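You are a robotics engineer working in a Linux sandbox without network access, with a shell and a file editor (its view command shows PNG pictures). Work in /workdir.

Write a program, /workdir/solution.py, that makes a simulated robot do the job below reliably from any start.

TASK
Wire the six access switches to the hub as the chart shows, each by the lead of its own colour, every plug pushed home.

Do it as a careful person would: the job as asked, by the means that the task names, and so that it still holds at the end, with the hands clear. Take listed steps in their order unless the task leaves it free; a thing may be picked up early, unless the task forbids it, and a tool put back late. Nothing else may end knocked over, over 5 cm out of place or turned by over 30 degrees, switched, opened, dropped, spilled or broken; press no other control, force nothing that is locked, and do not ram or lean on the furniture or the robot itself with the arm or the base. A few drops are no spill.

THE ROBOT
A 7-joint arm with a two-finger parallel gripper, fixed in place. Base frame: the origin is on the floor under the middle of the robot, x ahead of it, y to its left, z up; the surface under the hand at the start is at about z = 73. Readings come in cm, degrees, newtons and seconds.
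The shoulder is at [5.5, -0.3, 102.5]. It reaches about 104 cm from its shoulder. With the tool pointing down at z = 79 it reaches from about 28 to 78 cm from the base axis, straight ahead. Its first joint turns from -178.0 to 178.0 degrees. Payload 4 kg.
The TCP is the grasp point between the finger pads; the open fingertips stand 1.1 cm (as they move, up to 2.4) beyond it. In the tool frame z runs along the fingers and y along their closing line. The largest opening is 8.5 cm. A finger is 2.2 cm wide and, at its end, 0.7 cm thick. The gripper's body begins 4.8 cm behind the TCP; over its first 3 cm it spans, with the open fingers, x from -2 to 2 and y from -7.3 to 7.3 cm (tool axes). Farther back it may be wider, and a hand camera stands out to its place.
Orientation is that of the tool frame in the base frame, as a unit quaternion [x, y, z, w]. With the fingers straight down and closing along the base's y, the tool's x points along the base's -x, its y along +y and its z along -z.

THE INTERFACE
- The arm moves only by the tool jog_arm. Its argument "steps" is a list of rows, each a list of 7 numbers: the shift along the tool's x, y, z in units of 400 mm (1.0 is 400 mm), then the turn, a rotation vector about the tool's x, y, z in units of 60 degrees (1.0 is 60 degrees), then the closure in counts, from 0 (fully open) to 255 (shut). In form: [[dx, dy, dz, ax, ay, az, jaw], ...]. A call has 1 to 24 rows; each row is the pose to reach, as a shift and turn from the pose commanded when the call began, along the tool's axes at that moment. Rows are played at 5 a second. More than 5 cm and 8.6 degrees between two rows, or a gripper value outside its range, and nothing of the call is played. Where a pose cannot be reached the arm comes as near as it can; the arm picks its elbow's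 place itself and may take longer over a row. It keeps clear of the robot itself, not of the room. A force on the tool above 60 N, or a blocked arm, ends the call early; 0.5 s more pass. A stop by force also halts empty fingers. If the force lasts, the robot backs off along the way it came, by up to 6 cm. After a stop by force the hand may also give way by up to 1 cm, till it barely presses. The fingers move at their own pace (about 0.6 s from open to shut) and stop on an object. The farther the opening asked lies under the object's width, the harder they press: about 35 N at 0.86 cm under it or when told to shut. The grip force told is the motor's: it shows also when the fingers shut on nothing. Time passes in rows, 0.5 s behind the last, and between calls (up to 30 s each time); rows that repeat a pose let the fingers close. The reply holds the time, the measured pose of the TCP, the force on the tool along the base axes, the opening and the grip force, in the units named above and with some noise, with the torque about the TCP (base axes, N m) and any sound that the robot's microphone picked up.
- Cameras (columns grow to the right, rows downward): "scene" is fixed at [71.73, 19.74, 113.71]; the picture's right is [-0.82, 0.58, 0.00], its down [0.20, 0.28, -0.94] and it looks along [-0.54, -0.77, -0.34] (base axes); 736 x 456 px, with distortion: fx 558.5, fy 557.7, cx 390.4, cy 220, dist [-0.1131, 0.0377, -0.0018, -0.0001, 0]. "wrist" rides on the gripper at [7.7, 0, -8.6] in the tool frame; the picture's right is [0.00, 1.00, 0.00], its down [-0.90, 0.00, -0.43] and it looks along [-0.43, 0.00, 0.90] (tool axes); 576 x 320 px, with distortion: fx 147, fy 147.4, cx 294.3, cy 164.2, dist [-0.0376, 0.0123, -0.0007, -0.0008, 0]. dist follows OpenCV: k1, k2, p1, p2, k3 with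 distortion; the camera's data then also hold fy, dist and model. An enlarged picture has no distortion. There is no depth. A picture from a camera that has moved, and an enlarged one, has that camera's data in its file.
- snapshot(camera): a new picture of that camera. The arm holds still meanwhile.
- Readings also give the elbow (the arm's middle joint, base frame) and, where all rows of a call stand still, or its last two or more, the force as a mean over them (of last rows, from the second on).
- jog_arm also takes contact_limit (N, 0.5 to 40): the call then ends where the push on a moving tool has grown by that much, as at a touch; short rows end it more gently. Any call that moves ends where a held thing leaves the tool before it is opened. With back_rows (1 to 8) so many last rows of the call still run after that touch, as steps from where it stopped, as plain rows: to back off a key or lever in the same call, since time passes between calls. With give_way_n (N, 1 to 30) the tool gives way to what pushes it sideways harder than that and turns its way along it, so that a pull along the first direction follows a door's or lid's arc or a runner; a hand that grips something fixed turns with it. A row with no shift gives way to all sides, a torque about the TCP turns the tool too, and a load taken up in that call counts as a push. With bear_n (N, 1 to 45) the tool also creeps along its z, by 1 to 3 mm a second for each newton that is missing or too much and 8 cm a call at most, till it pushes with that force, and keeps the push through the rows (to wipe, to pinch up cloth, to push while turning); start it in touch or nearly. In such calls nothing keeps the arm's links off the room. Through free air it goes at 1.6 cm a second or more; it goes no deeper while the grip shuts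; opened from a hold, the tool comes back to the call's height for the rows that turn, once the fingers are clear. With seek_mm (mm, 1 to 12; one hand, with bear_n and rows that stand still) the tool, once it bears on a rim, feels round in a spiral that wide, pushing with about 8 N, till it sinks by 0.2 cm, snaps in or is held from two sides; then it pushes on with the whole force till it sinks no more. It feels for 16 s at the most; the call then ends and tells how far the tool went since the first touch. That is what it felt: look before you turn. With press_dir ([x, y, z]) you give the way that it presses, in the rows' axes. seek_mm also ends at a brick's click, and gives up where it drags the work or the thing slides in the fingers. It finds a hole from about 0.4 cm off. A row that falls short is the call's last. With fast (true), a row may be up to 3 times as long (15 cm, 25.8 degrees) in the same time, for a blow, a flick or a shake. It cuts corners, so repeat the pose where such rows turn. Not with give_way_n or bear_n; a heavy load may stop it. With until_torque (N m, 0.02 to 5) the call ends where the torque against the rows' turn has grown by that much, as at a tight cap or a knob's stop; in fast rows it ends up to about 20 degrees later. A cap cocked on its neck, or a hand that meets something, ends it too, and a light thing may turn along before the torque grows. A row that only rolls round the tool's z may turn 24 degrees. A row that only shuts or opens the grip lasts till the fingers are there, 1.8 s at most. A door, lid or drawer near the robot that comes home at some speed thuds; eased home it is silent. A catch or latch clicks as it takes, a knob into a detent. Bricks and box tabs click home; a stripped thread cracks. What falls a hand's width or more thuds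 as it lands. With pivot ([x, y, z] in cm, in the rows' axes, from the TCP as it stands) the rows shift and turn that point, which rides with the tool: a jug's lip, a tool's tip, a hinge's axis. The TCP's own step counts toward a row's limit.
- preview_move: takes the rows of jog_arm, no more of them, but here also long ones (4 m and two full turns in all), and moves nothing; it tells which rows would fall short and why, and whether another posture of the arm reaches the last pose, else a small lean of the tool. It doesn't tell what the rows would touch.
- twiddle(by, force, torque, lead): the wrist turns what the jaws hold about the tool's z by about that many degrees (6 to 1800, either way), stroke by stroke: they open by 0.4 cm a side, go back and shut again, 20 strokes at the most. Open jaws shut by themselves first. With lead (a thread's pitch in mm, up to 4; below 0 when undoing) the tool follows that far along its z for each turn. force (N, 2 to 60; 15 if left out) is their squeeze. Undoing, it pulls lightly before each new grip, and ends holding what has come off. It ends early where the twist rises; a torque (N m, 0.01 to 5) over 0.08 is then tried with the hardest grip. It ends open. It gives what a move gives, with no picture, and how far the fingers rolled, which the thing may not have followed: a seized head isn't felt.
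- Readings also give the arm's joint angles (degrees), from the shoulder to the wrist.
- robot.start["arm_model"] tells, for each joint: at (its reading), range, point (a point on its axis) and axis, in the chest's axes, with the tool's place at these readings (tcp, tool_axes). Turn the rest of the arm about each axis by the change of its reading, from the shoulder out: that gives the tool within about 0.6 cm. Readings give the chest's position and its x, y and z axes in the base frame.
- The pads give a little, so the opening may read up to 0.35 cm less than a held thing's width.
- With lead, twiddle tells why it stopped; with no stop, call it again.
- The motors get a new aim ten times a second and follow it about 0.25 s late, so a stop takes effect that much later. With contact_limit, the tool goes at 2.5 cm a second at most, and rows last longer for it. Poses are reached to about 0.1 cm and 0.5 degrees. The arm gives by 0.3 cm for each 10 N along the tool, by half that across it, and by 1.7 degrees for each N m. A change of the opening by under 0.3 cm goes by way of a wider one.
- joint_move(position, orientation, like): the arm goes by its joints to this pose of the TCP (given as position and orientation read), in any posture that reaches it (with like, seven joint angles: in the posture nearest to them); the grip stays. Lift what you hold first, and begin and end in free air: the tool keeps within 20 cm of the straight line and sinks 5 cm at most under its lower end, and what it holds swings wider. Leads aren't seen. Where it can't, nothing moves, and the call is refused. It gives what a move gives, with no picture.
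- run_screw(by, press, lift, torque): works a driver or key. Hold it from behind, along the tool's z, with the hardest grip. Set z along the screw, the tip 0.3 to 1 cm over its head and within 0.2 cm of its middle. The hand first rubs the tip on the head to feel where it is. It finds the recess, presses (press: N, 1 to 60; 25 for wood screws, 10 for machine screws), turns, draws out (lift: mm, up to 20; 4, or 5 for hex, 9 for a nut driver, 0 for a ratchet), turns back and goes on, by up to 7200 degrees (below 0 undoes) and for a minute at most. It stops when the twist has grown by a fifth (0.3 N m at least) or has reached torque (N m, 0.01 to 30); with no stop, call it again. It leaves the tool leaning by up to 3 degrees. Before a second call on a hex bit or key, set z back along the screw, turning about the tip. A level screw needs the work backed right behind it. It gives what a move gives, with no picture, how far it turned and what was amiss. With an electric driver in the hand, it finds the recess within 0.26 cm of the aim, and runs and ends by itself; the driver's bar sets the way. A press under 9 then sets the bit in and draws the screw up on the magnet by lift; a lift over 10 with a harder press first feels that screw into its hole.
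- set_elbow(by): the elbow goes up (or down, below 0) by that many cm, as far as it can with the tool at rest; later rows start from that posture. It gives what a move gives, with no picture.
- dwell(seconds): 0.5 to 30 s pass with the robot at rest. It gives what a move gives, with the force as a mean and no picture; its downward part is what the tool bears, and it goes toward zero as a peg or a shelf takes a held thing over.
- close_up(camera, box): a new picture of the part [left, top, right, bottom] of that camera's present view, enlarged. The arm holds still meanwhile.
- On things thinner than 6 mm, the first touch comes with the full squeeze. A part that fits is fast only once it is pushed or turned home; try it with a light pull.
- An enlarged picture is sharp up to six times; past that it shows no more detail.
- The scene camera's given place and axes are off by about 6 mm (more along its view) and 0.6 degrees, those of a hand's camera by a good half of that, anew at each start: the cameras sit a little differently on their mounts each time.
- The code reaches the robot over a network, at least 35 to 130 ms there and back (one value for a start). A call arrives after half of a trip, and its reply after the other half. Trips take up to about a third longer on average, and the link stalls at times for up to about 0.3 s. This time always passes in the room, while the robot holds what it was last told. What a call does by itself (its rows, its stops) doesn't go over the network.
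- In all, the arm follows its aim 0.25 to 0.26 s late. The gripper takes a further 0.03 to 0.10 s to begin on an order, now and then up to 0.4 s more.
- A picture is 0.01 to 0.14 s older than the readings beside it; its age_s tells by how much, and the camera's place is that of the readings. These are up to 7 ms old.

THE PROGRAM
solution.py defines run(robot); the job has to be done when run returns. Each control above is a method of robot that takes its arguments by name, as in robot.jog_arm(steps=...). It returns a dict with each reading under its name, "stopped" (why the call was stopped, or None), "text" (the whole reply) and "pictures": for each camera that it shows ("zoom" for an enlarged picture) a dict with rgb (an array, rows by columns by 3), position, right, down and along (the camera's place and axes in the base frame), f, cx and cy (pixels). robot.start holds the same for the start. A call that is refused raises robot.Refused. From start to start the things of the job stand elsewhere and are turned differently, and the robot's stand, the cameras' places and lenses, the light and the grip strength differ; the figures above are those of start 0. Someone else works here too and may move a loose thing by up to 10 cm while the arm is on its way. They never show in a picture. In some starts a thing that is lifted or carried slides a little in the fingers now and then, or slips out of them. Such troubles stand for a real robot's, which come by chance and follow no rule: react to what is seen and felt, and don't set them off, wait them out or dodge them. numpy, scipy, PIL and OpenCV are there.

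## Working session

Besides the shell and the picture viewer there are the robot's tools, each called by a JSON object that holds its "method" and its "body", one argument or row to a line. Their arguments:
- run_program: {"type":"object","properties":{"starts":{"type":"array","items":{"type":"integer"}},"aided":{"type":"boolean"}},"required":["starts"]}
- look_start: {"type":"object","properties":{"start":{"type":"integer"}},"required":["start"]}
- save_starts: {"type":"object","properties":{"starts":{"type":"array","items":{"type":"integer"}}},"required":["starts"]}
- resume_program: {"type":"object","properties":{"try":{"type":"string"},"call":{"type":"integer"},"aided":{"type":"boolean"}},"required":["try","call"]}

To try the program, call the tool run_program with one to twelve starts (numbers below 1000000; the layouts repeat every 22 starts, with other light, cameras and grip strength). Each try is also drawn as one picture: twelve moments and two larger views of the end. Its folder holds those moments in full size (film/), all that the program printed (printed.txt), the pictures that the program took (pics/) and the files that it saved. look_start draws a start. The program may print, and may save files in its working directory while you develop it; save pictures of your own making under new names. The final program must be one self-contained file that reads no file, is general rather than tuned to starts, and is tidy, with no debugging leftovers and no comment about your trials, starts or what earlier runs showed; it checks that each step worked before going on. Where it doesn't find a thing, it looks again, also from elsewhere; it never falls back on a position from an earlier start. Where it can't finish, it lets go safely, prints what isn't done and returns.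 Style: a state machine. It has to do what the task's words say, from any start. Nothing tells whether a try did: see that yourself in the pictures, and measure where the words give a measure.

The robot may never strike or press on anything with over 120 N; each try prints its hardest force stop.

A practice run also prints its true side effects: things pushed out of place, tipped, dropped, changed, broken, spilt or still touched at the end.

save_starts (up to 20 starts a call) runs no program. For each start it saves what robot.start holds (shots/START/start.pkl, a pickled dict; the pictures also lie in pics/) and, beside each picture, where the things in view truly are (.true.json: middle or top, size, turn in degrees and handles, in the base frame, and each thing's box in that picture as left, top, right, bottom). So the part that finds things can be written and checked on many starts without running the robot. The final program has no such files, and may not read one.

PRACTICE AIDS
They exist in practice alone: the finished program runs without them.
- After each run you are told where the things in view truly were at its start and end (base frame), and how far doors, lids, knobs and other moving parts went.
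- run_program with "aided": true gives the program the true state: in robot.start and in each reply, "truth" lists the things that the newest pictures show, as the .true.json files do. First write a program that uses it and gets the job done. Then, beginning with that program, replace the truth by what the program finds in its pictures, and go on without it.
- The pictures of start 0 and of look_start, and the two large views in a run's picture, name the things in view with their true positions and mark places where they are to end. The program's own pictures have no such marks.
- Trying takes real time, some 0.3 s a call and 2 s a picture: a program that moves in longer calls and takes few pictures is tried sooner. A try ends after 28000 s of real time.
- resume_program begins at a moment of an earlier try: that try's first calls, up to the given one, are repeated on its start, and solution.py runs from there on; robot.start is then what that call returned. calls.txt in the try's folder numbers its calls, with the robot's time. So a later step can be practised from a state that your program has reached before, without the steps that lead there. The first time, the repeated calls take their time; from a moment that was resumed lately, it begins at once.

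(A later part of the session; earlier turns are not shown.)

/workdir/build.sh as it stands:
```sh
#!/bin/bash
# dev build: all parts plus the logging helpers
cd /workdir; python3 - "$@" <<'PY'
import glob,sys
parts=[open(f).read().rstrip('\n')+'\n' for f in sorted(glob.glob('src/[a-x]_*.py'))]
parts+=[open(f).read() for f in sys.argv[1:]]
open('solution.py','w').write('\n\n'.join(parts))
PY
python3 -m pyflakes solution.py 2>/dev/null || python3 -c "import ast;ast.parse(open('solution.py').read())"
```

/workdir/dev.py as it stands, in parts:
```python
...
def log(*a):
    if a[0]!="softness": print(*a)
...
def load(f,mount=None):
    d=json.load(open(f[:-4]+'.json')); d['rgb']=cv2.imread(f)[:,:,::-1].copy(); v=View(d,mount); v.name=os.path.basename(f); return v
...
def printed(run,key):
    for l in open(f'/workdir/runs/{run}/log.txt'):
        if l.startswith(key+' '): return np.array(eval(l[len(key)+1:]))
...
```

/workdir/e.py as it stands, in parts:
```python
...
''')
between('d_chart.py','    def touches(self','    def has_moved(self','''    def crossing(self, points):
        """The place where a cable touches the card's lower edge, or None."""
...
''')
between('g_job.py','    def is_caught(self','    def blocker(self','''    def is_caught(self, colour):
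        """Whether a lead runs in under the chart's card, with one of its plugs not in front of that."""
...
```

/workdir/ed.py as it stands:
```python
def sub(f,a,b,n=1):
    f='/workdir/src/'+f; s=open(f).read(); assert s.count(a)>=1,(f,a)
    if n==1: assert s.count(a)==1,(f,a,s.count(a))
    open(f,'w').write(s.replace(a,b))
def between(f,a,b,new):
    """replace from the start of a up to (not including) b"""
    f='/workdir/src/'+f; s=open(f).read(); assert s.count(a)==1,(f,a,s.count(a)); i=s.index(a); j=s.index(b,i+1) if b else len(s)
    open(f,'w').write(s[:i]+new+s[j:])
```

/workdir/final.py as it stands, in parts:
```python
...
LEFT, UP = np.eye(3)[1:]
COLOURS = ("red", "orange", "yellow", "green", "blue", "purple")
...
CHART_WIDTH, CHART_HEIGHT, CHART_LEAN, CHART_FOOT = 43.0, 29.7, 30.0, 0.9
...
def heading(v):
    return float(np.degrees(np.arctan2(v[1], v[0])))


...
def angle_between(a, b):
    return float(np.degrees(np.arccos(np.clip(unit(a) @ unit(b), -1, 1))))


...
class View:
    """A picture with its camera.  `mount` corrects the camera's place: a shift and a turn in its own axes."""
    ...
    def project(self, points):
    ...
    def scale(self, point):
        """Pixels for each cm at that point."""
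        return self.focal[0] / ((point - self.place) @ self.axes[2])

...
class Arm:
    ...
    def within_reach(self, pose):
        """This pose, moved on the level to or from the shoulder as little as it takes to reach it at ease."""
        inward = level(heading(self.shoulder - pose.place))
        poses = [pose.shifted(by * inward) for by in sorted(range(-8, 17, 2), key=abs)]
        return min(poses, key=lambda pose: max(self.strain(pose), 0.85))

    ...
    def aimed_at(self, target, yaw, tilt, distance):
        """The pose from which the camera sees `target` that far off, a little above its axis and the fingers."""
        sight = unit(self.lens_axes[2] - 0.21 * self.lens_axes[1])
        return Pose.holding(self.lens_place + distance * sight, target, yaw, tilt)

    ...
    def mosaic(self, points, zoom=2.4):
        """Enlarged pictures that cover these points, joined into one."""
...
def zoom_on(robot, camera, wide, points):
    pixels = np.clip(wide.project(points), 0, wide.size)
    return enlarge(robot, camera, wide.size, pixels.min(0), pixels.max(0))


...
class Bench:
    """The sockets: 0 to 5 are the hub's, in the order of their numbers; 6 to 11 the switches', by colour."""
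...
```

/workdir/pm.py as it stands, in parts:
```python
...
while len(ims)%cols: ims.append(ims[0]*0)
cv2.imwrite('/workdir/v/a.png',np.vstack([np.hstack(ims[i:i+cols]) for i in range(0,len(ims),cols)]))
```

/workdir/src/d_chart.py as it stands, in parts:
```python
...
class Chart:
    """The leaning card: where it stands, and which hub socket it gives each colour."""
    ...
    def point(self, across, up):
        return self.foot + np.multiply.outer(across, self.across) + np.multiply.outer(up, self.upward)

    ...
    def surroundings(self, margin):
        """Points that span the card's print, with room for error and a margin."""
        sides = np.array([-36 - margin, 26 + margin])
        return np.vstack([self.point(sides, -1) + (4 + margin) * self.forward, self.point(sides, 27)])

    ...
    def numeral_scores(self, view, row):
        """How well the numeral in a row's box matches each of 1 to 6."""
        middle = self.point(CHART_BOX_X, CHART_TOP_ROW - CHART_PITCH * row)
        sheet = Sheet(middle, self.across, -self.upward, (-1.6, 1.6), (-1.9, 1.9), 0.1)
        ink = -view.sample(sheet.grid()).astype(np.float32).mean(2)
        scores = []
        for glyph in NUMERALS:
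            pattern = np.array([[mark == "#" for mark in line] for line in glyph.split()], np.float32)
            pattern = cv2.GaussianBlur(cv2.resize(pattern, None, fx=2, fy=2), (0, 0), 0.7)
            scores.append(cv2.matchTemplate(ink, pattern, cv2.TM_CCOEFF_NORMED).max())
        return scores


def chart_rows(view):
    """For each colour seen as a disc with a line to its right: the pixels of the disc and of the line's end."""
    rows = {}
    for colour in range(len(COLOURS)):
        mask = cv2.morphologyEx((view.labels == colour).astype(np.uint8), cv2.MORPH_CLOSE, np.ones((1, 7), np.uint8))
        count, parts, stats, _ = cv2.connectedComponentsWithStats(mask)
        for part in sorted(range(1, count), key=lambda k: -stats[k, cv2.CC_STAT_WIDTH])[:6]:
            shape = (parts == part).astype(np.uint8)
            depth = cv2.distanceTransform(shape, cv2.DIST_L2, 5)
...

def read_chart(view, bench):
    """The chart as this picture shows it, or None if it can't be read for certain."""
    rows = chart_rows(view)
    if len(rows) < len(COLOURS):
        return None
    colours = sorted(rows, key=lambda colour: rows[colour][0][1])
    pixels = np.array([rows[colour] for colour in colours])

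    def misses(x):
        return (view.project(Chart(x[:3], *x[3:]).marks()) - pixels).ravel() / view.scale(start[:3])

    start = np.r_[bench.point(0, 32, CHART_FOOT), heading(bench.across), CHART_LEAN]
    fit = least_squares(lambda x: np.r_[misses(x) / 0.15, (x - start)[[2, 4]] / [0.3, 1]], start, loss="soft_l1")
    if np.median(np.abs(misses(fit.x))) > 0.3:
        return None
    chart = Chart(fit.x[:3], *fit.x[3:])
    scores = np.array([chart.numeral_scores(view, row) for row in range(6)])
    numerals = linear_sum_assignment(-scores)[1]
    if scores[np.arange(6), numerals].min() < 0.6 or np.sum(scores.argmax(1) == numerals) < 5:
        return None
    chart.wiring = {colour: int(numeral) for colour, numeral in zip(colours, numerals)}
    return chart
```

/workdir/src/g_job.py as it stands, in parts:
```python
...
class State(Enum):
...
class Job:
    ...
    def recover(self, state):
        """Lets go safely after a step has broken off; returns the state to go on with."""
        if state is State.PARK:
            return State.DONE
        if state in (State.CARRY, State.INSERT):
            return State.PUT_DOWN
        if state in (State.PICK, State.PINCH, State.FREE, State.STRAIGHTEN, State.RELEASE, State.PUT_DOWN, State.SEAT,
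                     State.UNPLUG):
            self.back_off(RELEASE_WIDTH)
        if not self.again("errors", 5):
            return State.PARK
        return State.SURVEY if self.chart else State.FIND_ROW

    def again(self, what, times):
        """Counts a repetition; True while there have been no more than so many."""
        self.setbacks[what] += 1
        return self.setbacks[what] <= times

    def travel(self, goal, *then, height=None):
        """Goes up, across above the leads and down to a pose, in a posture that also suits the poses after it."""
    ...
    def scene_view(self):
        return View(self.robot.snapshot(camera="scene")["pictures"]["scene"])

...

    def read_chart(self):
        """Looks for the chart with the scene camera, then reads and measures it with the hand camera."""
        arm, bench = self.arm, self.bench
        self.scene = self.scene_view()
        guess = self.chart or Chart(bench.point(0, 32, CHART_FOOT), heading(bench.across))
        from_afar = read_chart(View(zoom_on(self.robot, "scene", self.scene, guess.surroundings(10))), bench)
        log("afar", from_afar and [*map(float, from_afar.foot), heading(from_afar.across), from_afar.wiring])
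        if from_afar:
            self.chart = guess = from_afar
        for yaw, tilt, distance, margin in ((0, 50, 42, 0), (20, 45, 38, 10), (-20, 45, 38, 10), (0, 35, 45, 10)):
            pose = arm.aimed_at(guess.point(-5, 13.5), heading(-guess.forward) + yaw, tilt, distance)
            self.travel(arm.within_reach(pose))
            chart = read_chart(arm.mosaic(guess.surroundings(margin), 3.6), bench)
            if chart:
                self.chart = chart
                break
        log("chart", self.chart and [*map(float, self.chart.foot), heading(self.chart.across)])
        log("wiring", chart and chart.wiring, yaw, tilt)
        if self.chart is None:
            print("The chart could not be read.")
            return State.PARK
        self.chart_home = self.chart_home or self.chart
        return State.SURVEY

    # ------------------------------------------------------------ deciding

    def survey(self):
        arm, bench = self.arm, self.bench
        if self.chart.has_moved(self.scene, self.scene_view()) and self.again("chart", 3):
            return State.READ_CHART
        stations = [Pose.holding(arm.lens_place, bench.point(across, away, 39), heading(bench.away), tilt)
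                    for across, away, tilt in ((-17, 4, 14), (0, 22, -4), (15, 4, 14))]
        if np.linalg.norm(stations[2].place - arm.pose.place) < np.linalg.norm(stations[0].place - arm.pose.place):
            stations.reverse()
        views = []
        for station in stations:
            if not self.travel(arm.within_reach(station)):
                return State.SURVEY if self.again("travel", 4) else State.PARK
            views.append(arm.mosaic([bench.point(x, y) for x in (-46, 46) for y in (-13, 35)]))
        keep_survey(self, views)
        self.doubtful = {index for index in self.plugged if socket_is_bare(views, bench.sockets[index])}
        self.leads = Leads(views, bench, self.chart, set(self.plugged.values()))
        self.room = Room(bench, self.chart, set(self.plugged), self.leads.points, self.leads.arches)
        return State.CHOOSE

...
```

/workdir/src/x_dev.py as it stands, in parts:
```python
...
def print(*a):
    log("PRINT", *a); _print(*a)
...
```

View /workdir/runs/046_start282/film.png

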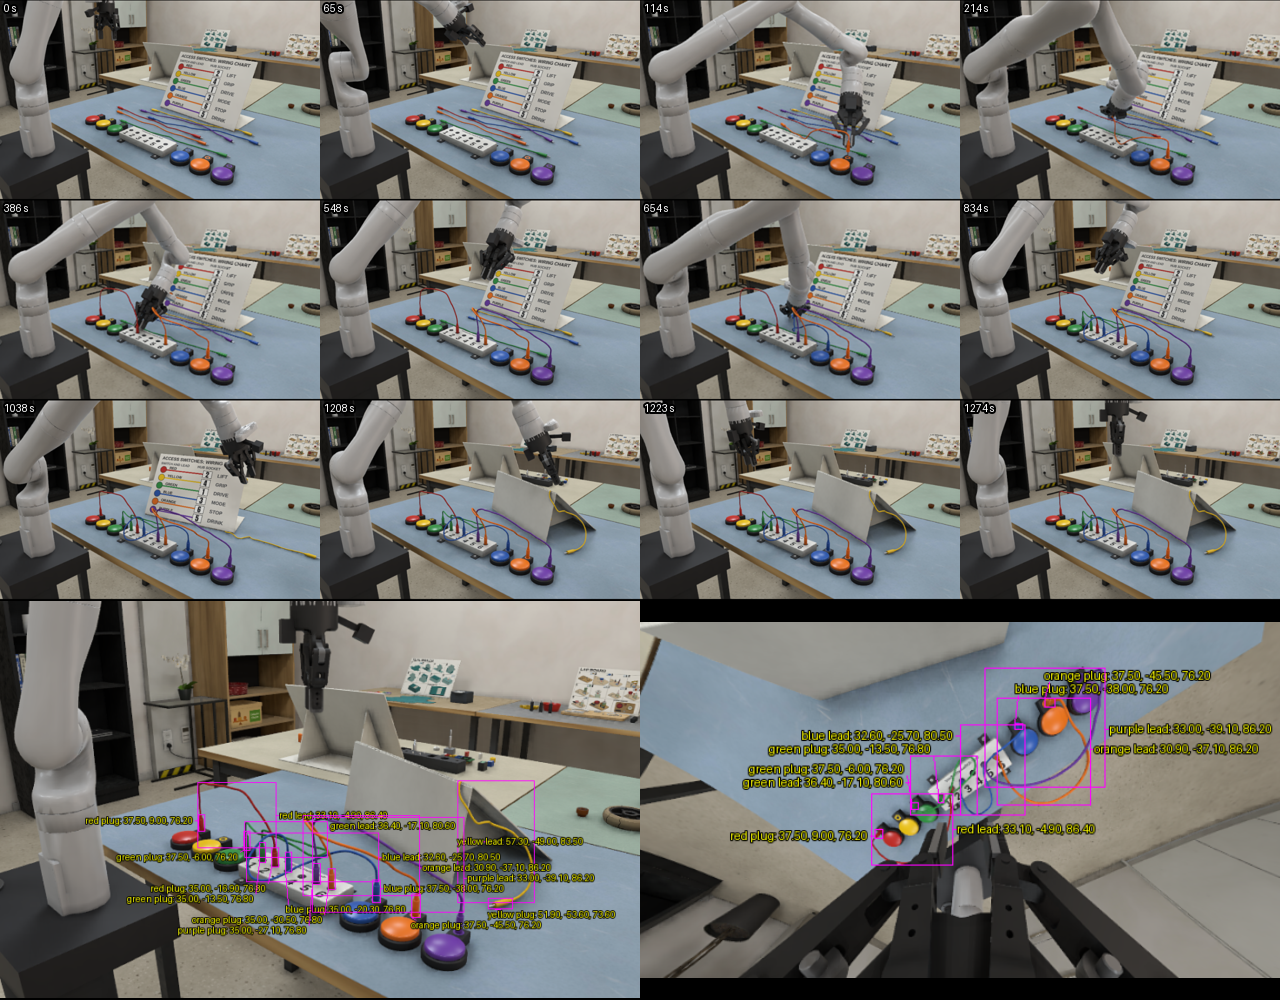

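```bash
cd /workdir && awk '$2>1037 && $2<1070' runs/046_start282/calls.txt | awk '{printf "%s:%s ", $1,$4}'; echo; ls runs/046_start282/pics | grep png | wc -l; ls runs/046_start282/pics | grep png | tail -3; cat dev.py; sed -n 75,216p src/a_core.py
```

```text
787:jog_arm 788:close_up 789:snapshot 790:close_up 791:joint_move 792:joint_move 793:joint_move 794:joint_move 795:joint_move 796:joint_move 797:close_up 798:close_up 799:close_up 800:close_up 801:joint_move 802:close_up 803:close_up 804:close_up 805:close_up 806:close_up 807:close_up 808:close_up 809:close_up 810:close_up 811:joint_move 812:joint_move 813:joint_move 814:joint_move 815:close_up 816:close_up 817:close_up 818:close_up 819:close_up 820:close_up 821:close_up 822:close_up 823:close_up 824:joint_move 825:joint_move 826:close_up 827:close_up 828:close_up 
442
982_zoom.png
983_zoom.png
984_zoom.png
import json,glob,re,pickle,time,os,sys
for f in sorted(glob.glob('/workdir/src/[a-w]_*.py')): exec(compile(open(f).read(),f,'exec'))
def log(*a):
    if a[0]!="softness": print(*a)
np.set_printoptions(precision=3,suppress=True,linewidth=200)
def load(f,mount=None):
    d=json.load(open(f[:-4]+'.json')); d['rgb']=cv2.imread(f)[:,:,::-1].copy(); v=View(d,mount); v.name=os.path.basename(f); return v
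def pics(run,mount=None): return [load(f,mount) for f in sorted(glob.glob(f'/workdir/runs/{run}/pics/*.png'),key=lambda f:int(os.path.basename(f).split('_')[0]))]
def printed(run,key):
    for l in open(f'/workdir/runs/{run}/log.txt'):
        if l.startswith(key+' '): return np.array(eval(l[len(key)+1:]))
def save(im,n='a'): cv2.imwrite(f'/workdir/v/{n}.png',np.ascontiguousarray(im[:,:,::-1]))
def state(run,n):
    mount=printed(run,'mount'); b=Bench(printed(run,'sockets')); c=printed(run,'chart'); ch=Chart(c[:3],c[3]); ch.wiring={0:1,2:3,3:0,4:2,1:5,5:4}
    d=pickle.load(open(f'/workdir/runs/{run}/survey{n:02d}.pkl','rb'))
    vs=[View({**p,'rgb':cv2.imdecode(p['jpg'],1)[:,:,::-1].copy()},mount) for p in d['views']]
    s=int(run.split('start')[1]); st=pickle.load(open(f'/workdir/shots/{s%22}/start.pkl','rb'))
    class R: start=st
    return Arm(R),b,ch,vs,d['home']


def wrap(angle):
    return (angle + 180.0) % 360.0 - 180.0


def heading(v):
    return float(np.degrees(np.arctan2(v[1], v[0])))


def level(yaw):
    return np.array([np.cos(np.radians(yaw)), np.sin(np.radians(yaw)), 0.0])


def turn(axis, angle):
    """The matrix of a turn about a unit axis, or one for each of several angles."""
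    cross = np.cross(np.eye(3), axis)
    angle = np.radians(angle)[..., None, None]
    return np.eye(3) + np.sin(angle) * cross + (1 - np.cos(angle)) * cross @ cross


def angle_between(a, b):
    return float(np.degrees(np.arccos(np.clip(unit(a) @ unit(b), -1, 1))))


def tool_axes(yaw, tilt):
    """The camera's side of the hand faces `yaw`; the fingers lean that way by `tilt`."""
    x = level(yaw)
    return np.column_stack([x, np.cross(-UP, x), -UP]) @ turn(LEFT, tilt)


def disc(radius):
    n = int(radius)
    rows, cols = np.mgrid[-n:n + 1, -n:n + 1]
    return (np.hypot(rows, cols) <= radius).astype(np.uint8)


class Sheet:
    """A rectangle of a plane, sampled as a picture: columns run along `across`, rows along `along`."""

    def __init__(self, origin, across, along, span_across, span_along, step):
        self.across, self.along, self.step = np.asarray(across), np.asarray(along), step
        self.corner = origin + span_across[0] * self.across + span_along[0] * self.along
        self.shape = (int(round((span_along[1] - span_along[0]) / step)) + 1,
                      int(round((span_across[1] - span_across[0]) / step)) + 1)

    @classmethod
    def around(cls, centre, half, step):
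        return cls(np.asarray(centre, float), level(0), level(90), (-half, half), (-half, half), step)

    def point(self, col, row):
        return self.corner + self.step * (np.multiply.outer(col, self.across) + np.multiply.outer(row, self.along))

    def grid(self):
        rows, cols = np.indices(self.shape)
        return self.point(cols, rows)


# ---------------------------------------------------------------- pictures

def colour_labels(rgb):
    """For each pixel the index of its lead colour, or -1."""
    hue, sat, value = cv2.split(cv2.cvtColor(rgb.astype(np.float32) / 255, cv2.COLOR_RGB2HSV))
    hue = (hue + 30) % 360 - 30
    labels = np.full(hue.shape, -1, np.int8)
    for index, (low, high) in enumerate(HUES):
        floor = {"blue": 0.47, "green": 0.36, "purple": 0.36}.get(COLOURS[index], 0.44)
        labels[(hue >= low) & (hue < high) & (sat > floor) & (sat * value > 0.09)] = index
    return labels


def softness(rgb):
    """How much a camera's pictures need sharpening, by the steepness of their edges: 0 for a sharp one."""
    grey = rgb.astype(np.float32).mean(2)
    slope, span = np.hypot(*np.gradient(grey)), cv2.morphologyEx(grey, cv2.MORPH_GRADIENT, disc(3))
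    edges = (slope == cv2.dilate(slope, disc(1))) & (span > 50)
    return float(np.clip((0.54 - np.percentile(slope[edges] / span[edges], 80)) / 0.08, 0, 2)) if edges.any() else 0.0


def sharpened(picture, amount):
    rgb = picture["rgb"]
    return {**picture, "rgb": cv2.addWeighted(rgb, 1 + amount, cv2.GaussianBlur(rgb, (0, 0), 1.0), -amount, 0)}


class View:
    """A picture with its camera.  `mount` corrects the camera's place: a shift and a turn in its own axes."""

    def __init__(self, picture, mount=None):
        self.rgb = picture["rgb"]
        self.told_place = np.array(picture["position"], float)
        self.told_axes = np.array([picture["right"], picture["down"], picture["along"]], float)
        self.focal = np.array([picture["f"], picture.get("fy", picture["f"])], float)
        self.centre = np.array([picture["cx"], picture["cy"]], float)
        self.dist = np.array(picture.get("dist", np.zeros(5)), float)
        self.size = np.array(self.rgb.shape[1::-1])
        self._labels = None
        self.correct(np.zeros(6) if mount is None else mount)

    def correct(self, mount):
        self.place = self.told_place + mount[:3] @ self.told_axes
        self.axes = Rotation.from_rotvec(mount[3:]).as_matrix() @ self.told_axes

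    @property
    def labels(self):
        if self._labels is None:
            self._labels = colour_labels(cv2.GaussianBlur(self.rgb, (0, 0), 0.6))
        return self._labels

    def project(self, points):
        q = (np.asarray(points) - self.place) @ self.axes.T
        xy = np.clip(q[..., :2] / np.maximum(q[..., 2:], 1e-3), -4, 4)
        if self.dist.any():
            k1, k2, p1, p2, k3 = self.dist
            x, y = xy[..., 0], xy[..., 1]
            r2 = x * x + y * y
            gain = 1 + r2 * (k1 + r2 * (k2 + r2 * k3))
            xy = np.stack([x * gain + 2 * p1 * x * y + p2 * (r2 + 2 * x * x),
                           y * gain + p1 * (r2 + 2 * y * y) + 2 * p2 * x * y], -1)
        return xy * self.focal + self.centre

    def sees(self, points, margin=0):
        pixels = self.project(points)
        return ((pixels >= margin) & (pixels <= self.size - 1 - margin)).all(-1)

    def scale(self, point):
        """Pixels for each cm at that point."""
        return self.focal[0] / ((point - self.place) @ self.axes[2])

    def rays(self, pixels):
        """Directions through pixels of a picture without distortion."""
        return np.column_stack([(pixels - self.centre) / self.focal, np.ones(len(pixels))]) @ self.axes

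    def lookup(self, image, points, outside):
        """The values of an image of this view's size at these points."""
        pixels = np.rint(self.project(points)).astype(int)
        inside = ((pixels >= 0) & (pixels < self.size)).all(-1)
        pixels[~inside] = 0
        return np.where(inside, image[pixels[..., 1], pixels[..., 0]], outside)

    def sample(self, points, image=None):
        pixels = self.project(points).astype(np.float32)
        return cv2.remap(self.rgb if image is None else image, pixels[..., 0], pixels[..., 1], cv2.INTER_LINEAR)
```

```bash
cd /workdir && ls runs/046_start282/pics | grep png | sort -n | awk -F_ '$1>=785 && $1<=830' | tr '\n' ' '; cd runs/046_start282/pics; python3 - <<'E'
import cv2,numpy as np,glob,os
fs=[f for f in sorted(glob.glob('*.png'),key=lambda f:int(f.split('_')[0])) if 789<=int(f.split('_')[0])<=800]
ims=[]
for f in fs[:6]:
    im=cv2.imread(f); o=np.zeros((456,736,3),np.uint8); o[:im.shape[0],:im.shape[1]]=im[:456,:736]; cv2.putText(o,f,(4,16),0,.6,(0,0,255),2); ims.append(o)
while len(ims)%2: ims.append(ims[0]*0)
cv2.imwrite('/workdir/v/a.png',np.vstack([np.hstack(ims[i:i+2]) for i in range(0,len(ims),2)]))
E
```

```text
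785_zoom.png 786_zoom.png 787_zoom.png 799_zoom.png 805_zoom.png 811_zoom.png 816_zoom.png 821_zoom.png 826_zoom.png 
```

View /workdir/v/a.png

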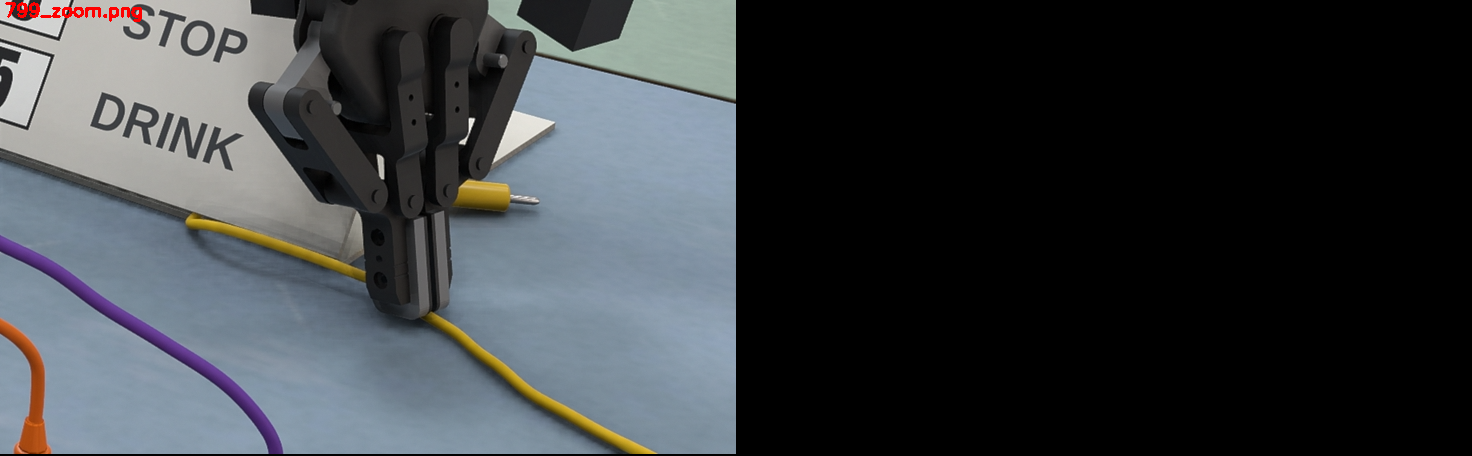

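```bash
cd /workdir && ls runs/046_start282/pics | grep png | sort -n | awk -F_ '$1>=826 && $1<=900' | tr '\n' ' '; cat > t43.py <<'E'
from dev import *
import glob
run,lo,hi=sys.argv[1],int(sys.argv[2]),int(sys.argv[3])
fs=[f for f in sorted(glob.glob(f'/workdir/runs/{run}/pics/*.png'),key=lambda f:int(os.path.basename(f).split('_')[0])) if lo<=int(os.path.basename(f).split('_')[0])<=hi]
ims=[]
for f in fs:
    im=cv2.resize(cv2.imread(f),(390,230),interpolation=cv2.INTER_AREA); cv2.putText(im,os.path.basename(f),(4,16),0,.5,(0,0,255),2); ims.append(im)
while len(ims)%4: ims.append(ims[0]*0)
cv2.imwrite('/workdir/v/a.png',np.vstack([np.hstack(ims[i:i+4]) for i in range(0,len(ims),4)]))
E
python3 t43.py 046_start282 836 872
```

```text
826_zoom.png 831_zoom.png 834_zoom.png 838_zoom.png 842_zoom.png 843_scene.png 844_zoom.png 851_zoom.png 852_zoom.png 853_zoom.png 854_zoom.png 856_zoom.png 857_zoom.png 858_zoom.png 859_zoom.png 860_zoom.png 861_zoom.png 862_zoom.png 863_zoom.png 864_zoom.png 869_zoom.png 870_zoom.png 871_zoom.png 872_zoom.png 873_zoom.png 874_zoom.png 875_zoom.png 876_zoom.png 877_zoom.png 880_zoom.png 881_zoom.png 882_zoom.png 883_zoom.png 884_zoom.png 885_zoom.png 886_scene.png 889_zoom.png 890_zoom.png 891_zoom.png 892_zoom.png 895_zoom.png 896_zoom.png 897_zoom.png 898_zoom.png 
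```

View /workdir/v/a.png

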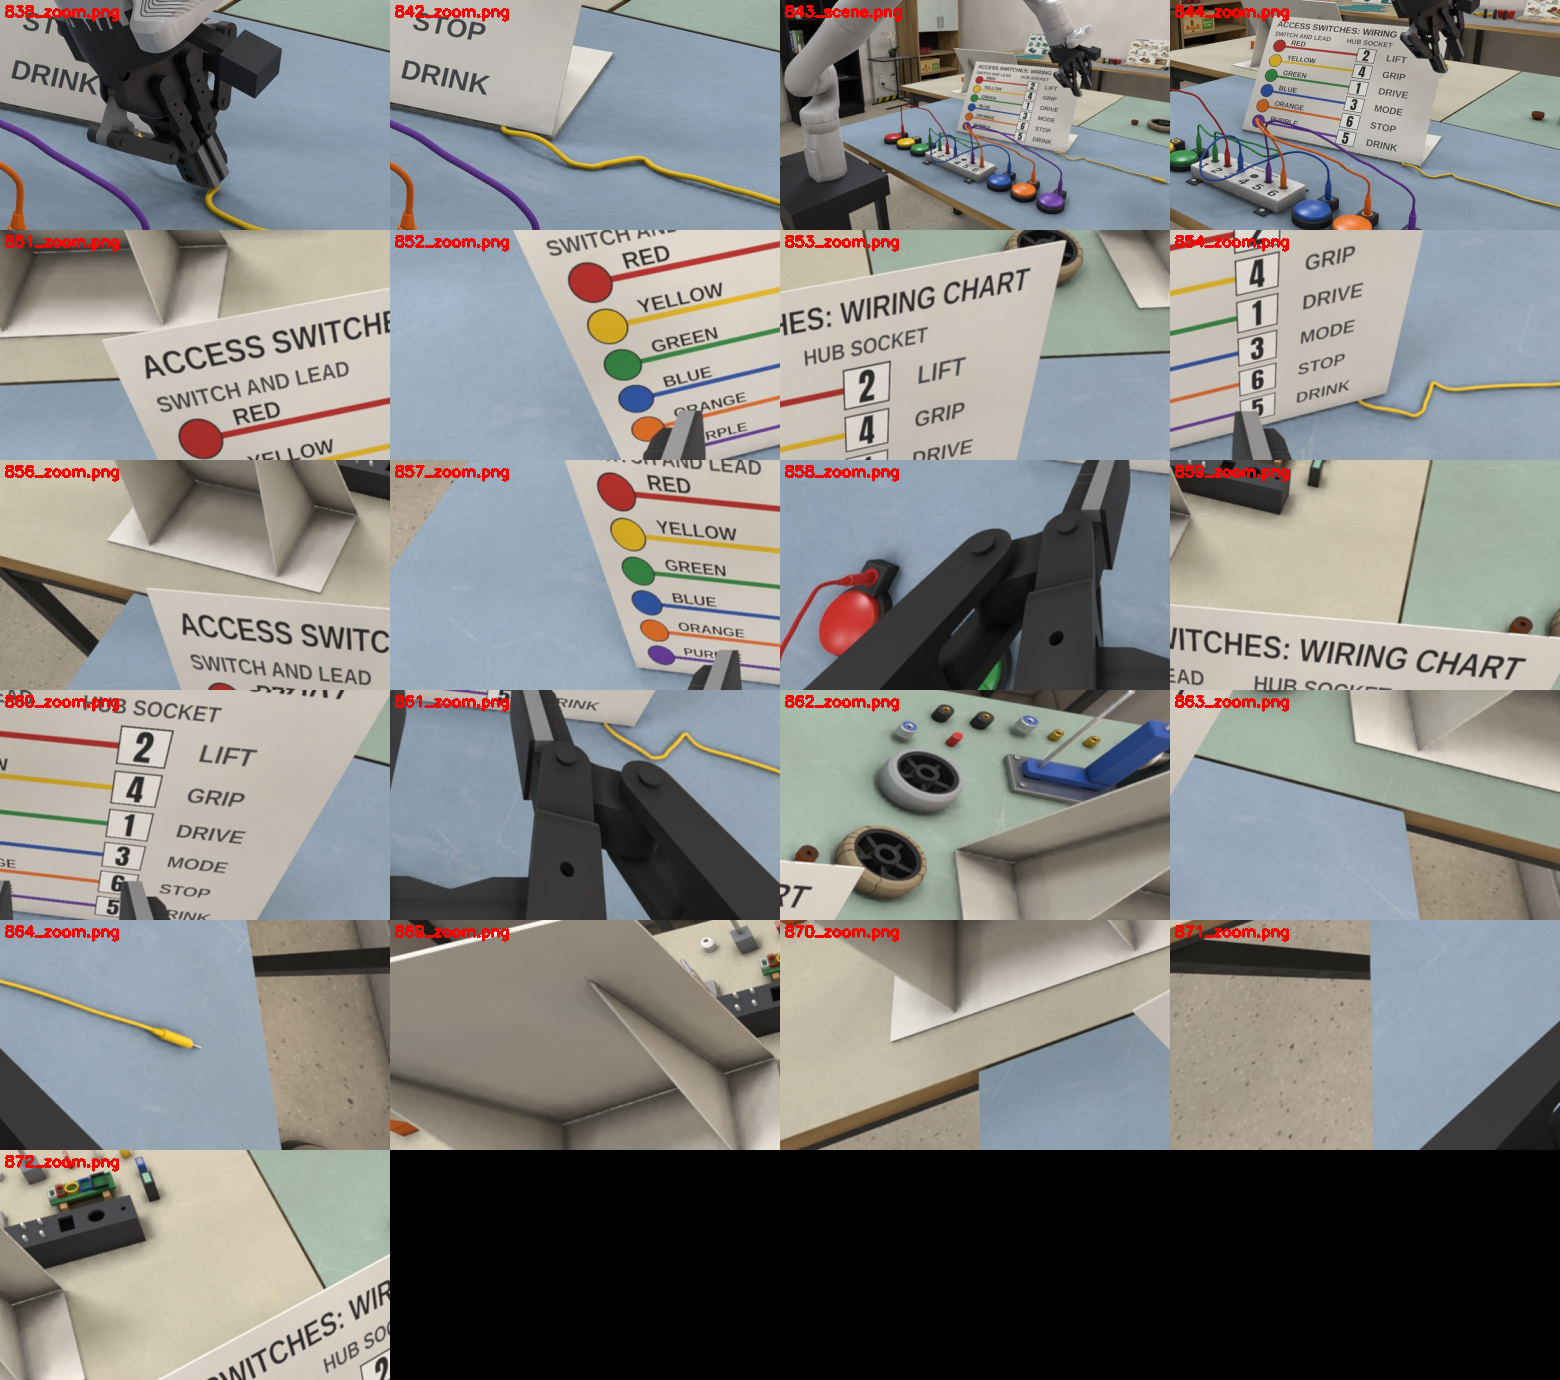

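```bash
cd /workdir && python3 - <<'E'
from ed import *
between('d_chart.py','''def read_chart(view, bench):''',None,'''def read_chart(view, bench, wiring):
    """The chart as this picture shows it, or None if it can't be read for certain.

    If its `wiring` is known, four of its rows are enough to tell where it stands.
    """
    rows = chart_rows(view)
    colours = list(wiring or sorted(rows, key=lambda colour: rows[colour][0][1]))
    if len(rows) < (4 if wiring else len(COLOURS)):
        return None
    pixels = np.array([rows[colour] for colour in colours if colour in rows])

    def misses(x):
        marks = Chart(x[:3], *x[3:]).marks()[[colour in rows for colour in colours]]
        return (view.project(marks) - pixels).ravel() / view.scale(start[:3])

    start = best = np.r_[bench.point(0, 32, CHART_FOOT), heading(bench.across), CHART_LEAN]
    for loss in ("soft_l1", "cauchy"):
        best = least_squares(lambda x: np.r_[misses(x) / 0.15, (x - start)[[2, 4]] / [0.3, 1]], best, loss=loss).x
    if np.percentile(np.abs(misses(best)), 75) > 0.3:
        return None
    chart = Chart(best[:3], *best[3:])
    chart.wiring = wiring or chart.read_wiring(view, colours)
    return chart if chart.wiring else None
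''')
sub('d_chart.py','''        return scores

''','''        return scores

    def read_wiring(self, view, colours):
        """The hub socket for each of the rows' colours, from the top row down, or None if a numeral is unclear."""
        scores = np.array([self.numeral_scores(view, row) for row in range(6)])
        numerals = linear_sum_assignment(-scores)[1]
        if scores[np.arange(6), numerals].min() < 0.6 or np.sum(scores.argmax(1) == numerals) < 5:
            return None
        return {colour: int(numeral) for colour, numeral in zip(colours, numerals)}

''')
between('g_job.py','''    def read_chart(self):''','''    # ------------------------------------------------------------ deciding''','''    def read_chart(self):
        """Looks for the chart with the scene camera, then reads and measures it with the hand camera."""
        arm, bench, wiring = self.arm, self.bench, self.chart_home and self.chart_home.wiring
        self.scene = self.scene_view()
        guess = self.chart or Chart(bench.point(0, 32, CHART_FOOT), heading(bench.across))
        from_afar = read_chart(View(zoom_on(self.robot, "scene", self.scene, guess.surroundings(10))), bench, wiring)
        log("afar", from_afar and [*map(float, from_afar.foot), heading(from_afar.across), from_afar.wiring])
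        if from_afar:
            self.chart = guess = from_afar
        for yaw, tilt, distance, margin in ((0, 50, 42, 0), (20, 45, 38, 10), (-20, 45, 38, 10), (0, 35, 45, 10)):
            pose = arm.aimed_at(guess.point(-5, 13.5), heading(-guess.forward) + yaw, tilt, distance)
            self.travel(arm.within_reach(pose))
            chart = read_chart(arm.mosaic(guess.surroundings(margin), 3.6), bench, wiring)
            if chart:
                break
        if not (chart or from_afar):
            print("The chart could not be read.")
            return State.PARK
        self.chart = chart or from_afar
        self.chart_home = self.chart_home or self.chart
        log("chart", [*map(float, self.chart.foot), heading(self.chart.across)])
        log("wiring", chart and chart.wiring, yaw, tilt)
        return State.SURVEY

''')
E
cat > t44.py <<'E'
"""chart readings of a run, offline: every scene snapshot followed by a zoom, and the tile groups after it"""
from dev import *
W={0:1,2:3,3:0,4:2,1:5,5:4}
def raw(f):
    d=json.load(open(f[:-4]+'.json')); d['rgb']=cv2.imread(f)[:,:,::-1].copy(); return d
def join(tiles,mount,zoom=3.6):
    size=np.array([576,320]); focal=zoom*147
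    corners = np.array([(np.array([[0, 0], size]) - [t["cx"], t["cy"]]) * focal / t["f"] for t in tiles])
    centre = -corners[:, 0].min(0); width, height = (corners[:, 1].max(0) + centre).astype(int)
    rgb = np.zeros((height, width, 3), np.uint8)
    for tile in sorted(tiles, key=lambda t: t["f"]):
        gain = focal / tile["f"]
        warp = np.array([[gain, 0, centre[0] - gain * tile["cx"]], [0, gain, centre[1] - gain * tile["cy"]]])
        cv2.warpAffine(tile["rgb"], warp, (width, height), rgb, cv2.INTER_LINEAR, cv2.BORDER_TRANSPARENT)
    return View({**tiles[-1], "rgb": rgb, "f": focal, "cx": centre[0], "cy": centre[1]}, mount)
def show(c): return c and (np.round([*c.foot,heading(c.across),90-angle_between(c.normal,UP)],1).tolist(), c.wiring==W)
for run in sys.argv[1:]:
    print('==',run); mount=printed(run,'mount'); b=Bench(printed(run,'sockets'))
    fs=sorted(glob.glob(f'/workdir/runs/{run}/pics/*.png'),key=lambda f:int(os.path.basename(f).split('_')[0])); num=lambda f:int(os.path.basename(f).split('_')[0])
    for i,f in enumerate(fs[:-2]):
        if f.endswith('scene.png') and num(fs[i+1])==num(f)+1 and 'zoom' in fs[i+1] and num(f)>0:
            v=View(raw(fs[i+1])); print(num(f),'afar',len(chart_rows(v)),show(read_chart(v,b,None)),show(read_chart(v,b,W)))
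            j=i+2
            while j<len(fs) and 'zoom' in fs[j]:
                k=j
                while k+1<len(fs) and num(fs[k+1])==num(fs[k])+1 and 'zoom' in fs[k+1]: k+=1
                v=join([raw(g) for g in fs[j:k+1]],mount); print('    hand',k+1-j,len(chart_rows(v)),show(read_chart(v,b,None)),show(read_chart(v,b,W))); j=k+1
E
python3 t44.py 046_start282 046_start238 046_start326 046_start260 046_start222
```

```text
== 046_start282
58 afar 6 ([63.8, -20.2, 73.3, -94.2, 30.4], True) ([63.8, -20.2, 73.3, -94.2, 30.4], True)
    hand 4 6 ([64.8, -21.1, 73.9, -94.4, 30.1], True) ([64.8, -21.1, 73.9, -94.4, 30.1], True)
757 afar 6 ([63.5, -21.3, 73.3, -93.0, 30.5], True) ([63.5, -21.3, 73.3, -93.0, 30.5], True)
    hand 4 6 ([64.6, -22.2, 73.9, -93.4, 30.1], True) ([64.6, -22.2, 73.9, -93.4, 30.1], True)
843 afar 5 None ([56.7, -21.4, 73.5, -79.4, 30.4], True)
    hand 4 4 None ([58.1, -21.9, 73.9, -79.6, 30.0], True)
    hand 9 5 None ([58.1, -22.1, 74.0, -79.3, 30.0], True)
    hand 9 4 None None
    hand 6 5 None ([58.1, -22.0, 74.0, -79.4, 30.0], True)
925 afar 4 None ([49.5, -26.1, 73.6, -87.4, 30.4], True)
    hand 4 2 None None
    hand 9 2 None None
    hand 9 3 None None
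    hand 6 2 None None
1028 afar 0 None None
    hand 4 0 None None
    hand 9 0 None None
    hand 9 1 None None
    hand 6 0 None None
== 046_start238
58 afar 6 ([65.0, -20.3, 73.9, -93.7, 30.2], True) ([65.0, -20.3, 73.9, -93.7, 30.2], True)
    hand 4 6 ([64.9, -21.1, 73.9, -94.3, 30.1], True) ([64.9, -21.1, 73.9, -94.3, 30.1], True)
788 afar 6 ([64.7, -21.4, 73.9, -92.5, 30.3], True) ([64.7, -21.4, 73.9, -92.5, 30.3], True)
    hand 4 6 ([64.6, -22.3, 73.9, -93.3, 30.0], True) ([64.6, -22.3, 73.9, -93.3, 30.0], True)
881 afar 6 ([61.0, -21.0, 73.9, -86.7, 30.3], True) ([61.0, -21.0, 73.9, -86.7, 30.3], True)
    hand 4 6 ([60.8, -21.7, 73.9, -87.3, 30.0], True) ([60.8, -21.7, 73.9, -87.3, 30.0], True)
927 afar 6 None ([64.4, -20.5, 73.9, -94.4, 30.2], True)
    hand 4 6 ([64.1, -21.3, 73.9, -95.1, 30.1], True) ([64.1, -21.3, 73.9, -95.1, 30.1], True)
1013 afar 1 None None
    hand 4 4 None ([58.5, -21.6, 73.9, -79.0, 30.0], True)
    hand 9 5 None ([58.6, -21.7, 74.0, -78.9, 30.1], True)
    hand 9 4 None ([58.6, -21.6, 73.8, -79.1, 29.9], True)
    hand 6 5 None ([58.6, -21.6, 74.0, -78.9, 30.1], True)
1284 afar 3 None None
    hand 4 5 None ([59.8, -20.0, 73.9, -82.9, 29.9], True)
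    hand 9 6 None ([59.8, -20.1, 73.9, -82.9, 30.0], True)
    hand 9 5 None ([59.9, -20.0, 73.8, -83.1, 29.9], True)
    hand 6 6 ([59.8, -20.0, 73.9, -82.8, 30.1], True) ([59.8, -20.0, 73.9, -82.8, 30.1], True)
1358 afar 6 None ([64.8, -19.0, 73.9, -92.3, 30.1], True)
    hand 4 6 ([64.6, -19.9, 73.9, -92.7, 30.1], True) ([64.6, -19.9, 73.9, -92.7, 30.1], True)
== 046_start326
61 afar 6 ([64.4, -22.1, 75.2, -94.3, 30.0], True) ([64.4, -22.1, 75.2, -94.3, 30.0], True)
    hand 4 6 ([64.9, -21.1, 73.9, -94.4, 29.9], True) ([64.9, -21.1, 73.9, -94.4, 29.9], True)
829 afar 5 None ([64.0, -23.3, 75.3, -93.3, 30.0], True)
    hand 4 6 ([64.6, -22.2, 74.0, -93.4, 29.9], True) ([64.6, -22.2, 74.0, -93.4, 29.9], True)
914 afar 5 None ([60.7, -22.6, 75.2, -86.5, 30.0], True)
    hand 4 5 None ([61.2, -21.6, 73.9, -86.8, 30.0], True)
    hand 9 6 ([61.2, -21.7, 74.0, -86.6, 30.1], True) ([61.2, -21.7, 74.0, -86.6, 30.1], True)
966 afar 5 None ([64.0, -22.0, 75.3, -94.4, 29.9], True)
    hand 4 6 ([64.4, -21.1, 74.0, -94.2, 30.1], True) ([64.4, -21.1, 74.0, -94.2, 30.1], True)
1050 afar 5 None ([62.7, -22.2, 75.3, -92.7, 30.0], True)
    hand 4 6 ([63.2, -21.2, 73.9, -92.9, 30.0], True) ([63.2, -21.2, 73.9, -92.9, 30.0], True)
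== 046_start260
62 afar 6 ([64.7, -21.6, 73.3, -94.0, 30.0], True) ([64.7, -21.6, 73.3, -94.0, 30.0], True)
    hand 4 6 ([65.1, -21.2, 73.9, -94.3, 29.8], True) ([65.1, -21.2, 73.9, -94.3, 29.8], True)
826 afar 6 ([64.7, -22.0, 73.3, -93.6, 30.0], True) ([64.7, -22.0, 73.3, -93.6, 30.0], True)
    hand 4 6 ([65.1, -21.6, 74.0, -93.8, 29.7], True) ([65.1, -21.6, 74.0, -93.8, 29.7], True)
914 afar 6 ([63.5, -21.9, 73.3, -92.9, 30.1], True) ([63.5, -21.9, 73.3, -92.9, 30.1], True)
    hand 4 6 ([63.8, -21.5, 74.0, -93.2, 29.8], True) ([63.8, -21.5, 74.0, -93.2, 29.8], True)
1007 afar 6 ([60.4, -21.6, 73.3, -85.5, 30.0], True) ([60.4, -21.6, 73.3, -85.5, 30.0], True)
    hand 4 6 ([60.6, -21.2, 74.0, -86.0, 29.9], True) ([60.6, -21.2, 74.0, -86.0, 29.9], True)
1053 afar 6 ([64.6, -20.9, 73.2, -94.5, 29.8], True) ([64.6, -20.9, 73.2, -94.5, 29.8], True)
    hand 4 6 ([64.7, -20.6, 74.0, -94.8, 29.8], True) ([64.7, -20.6, 74.0, -94.8, 29.8], True)
== 046_start222
60 afar 6 ([34.5, -63.9, 73.5, -142.5, 30.4], True) ([34.5, -63.9, 73.5, -142.5, 30.4], True)
    hand 4 6 ([35.7, -64.5, 74.0, -142.2, 30.0], True) ([35.7, -64.5, 74.0, -142.2, 30.0], True)
906 afar 6 ([34.7, -63.9, 73.5, -142.5, 30.3], True) ([34.7, -63.9, 73.5, -142.5, 30.3], True)
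    hand 4 6 ([35.8, -64.5, 73.9, -142.3, 30.0], True) ([35.8, -64.5, 73.9, -142.3, 30.0], True)
997 afar 6 ([34.5, -63.5, 73.5, -143.1, 30.3], True) ([34.5, -63.5, 73.5, -143.1, 30.3], True)
    hand 4 6 ([35.4, -64.1, 74.0, -143.0, 30.0], True) ([35.4, -64.1, 74.0, -143.0, 30.0], True)
```

```bash
cd /workdir && python3 - <<'E'
from ed import *
sub('g_job.py','self.again("chart", 3)','self.again("chart", 6)')
sub('g_job.py','return State.SURVEY if self.chart else State.FIND_ROW','return State.SURVEY if self.chart_home else State.FIND_ROW')
E
./build.sh && python3 mkfinal.py; grep -n "read_chart(" src/*.py
```

```text
once []
unknown set() 2197 lines
src/d_chart.py:97:def read_chart(view, bench, wiring):
src/g_job.py:180:    def read_chart(self):
src/g_job.py:185:        from_afar = read_chart(View(zoom_on(self.robot, "scene", self.scene, guess.surroundings(10))), bench, wiring)
src/g_job.py:192:            chart = read_chart(arm.mosaic(guess.surroundings(margin), 3.6), bench, wiring)
```

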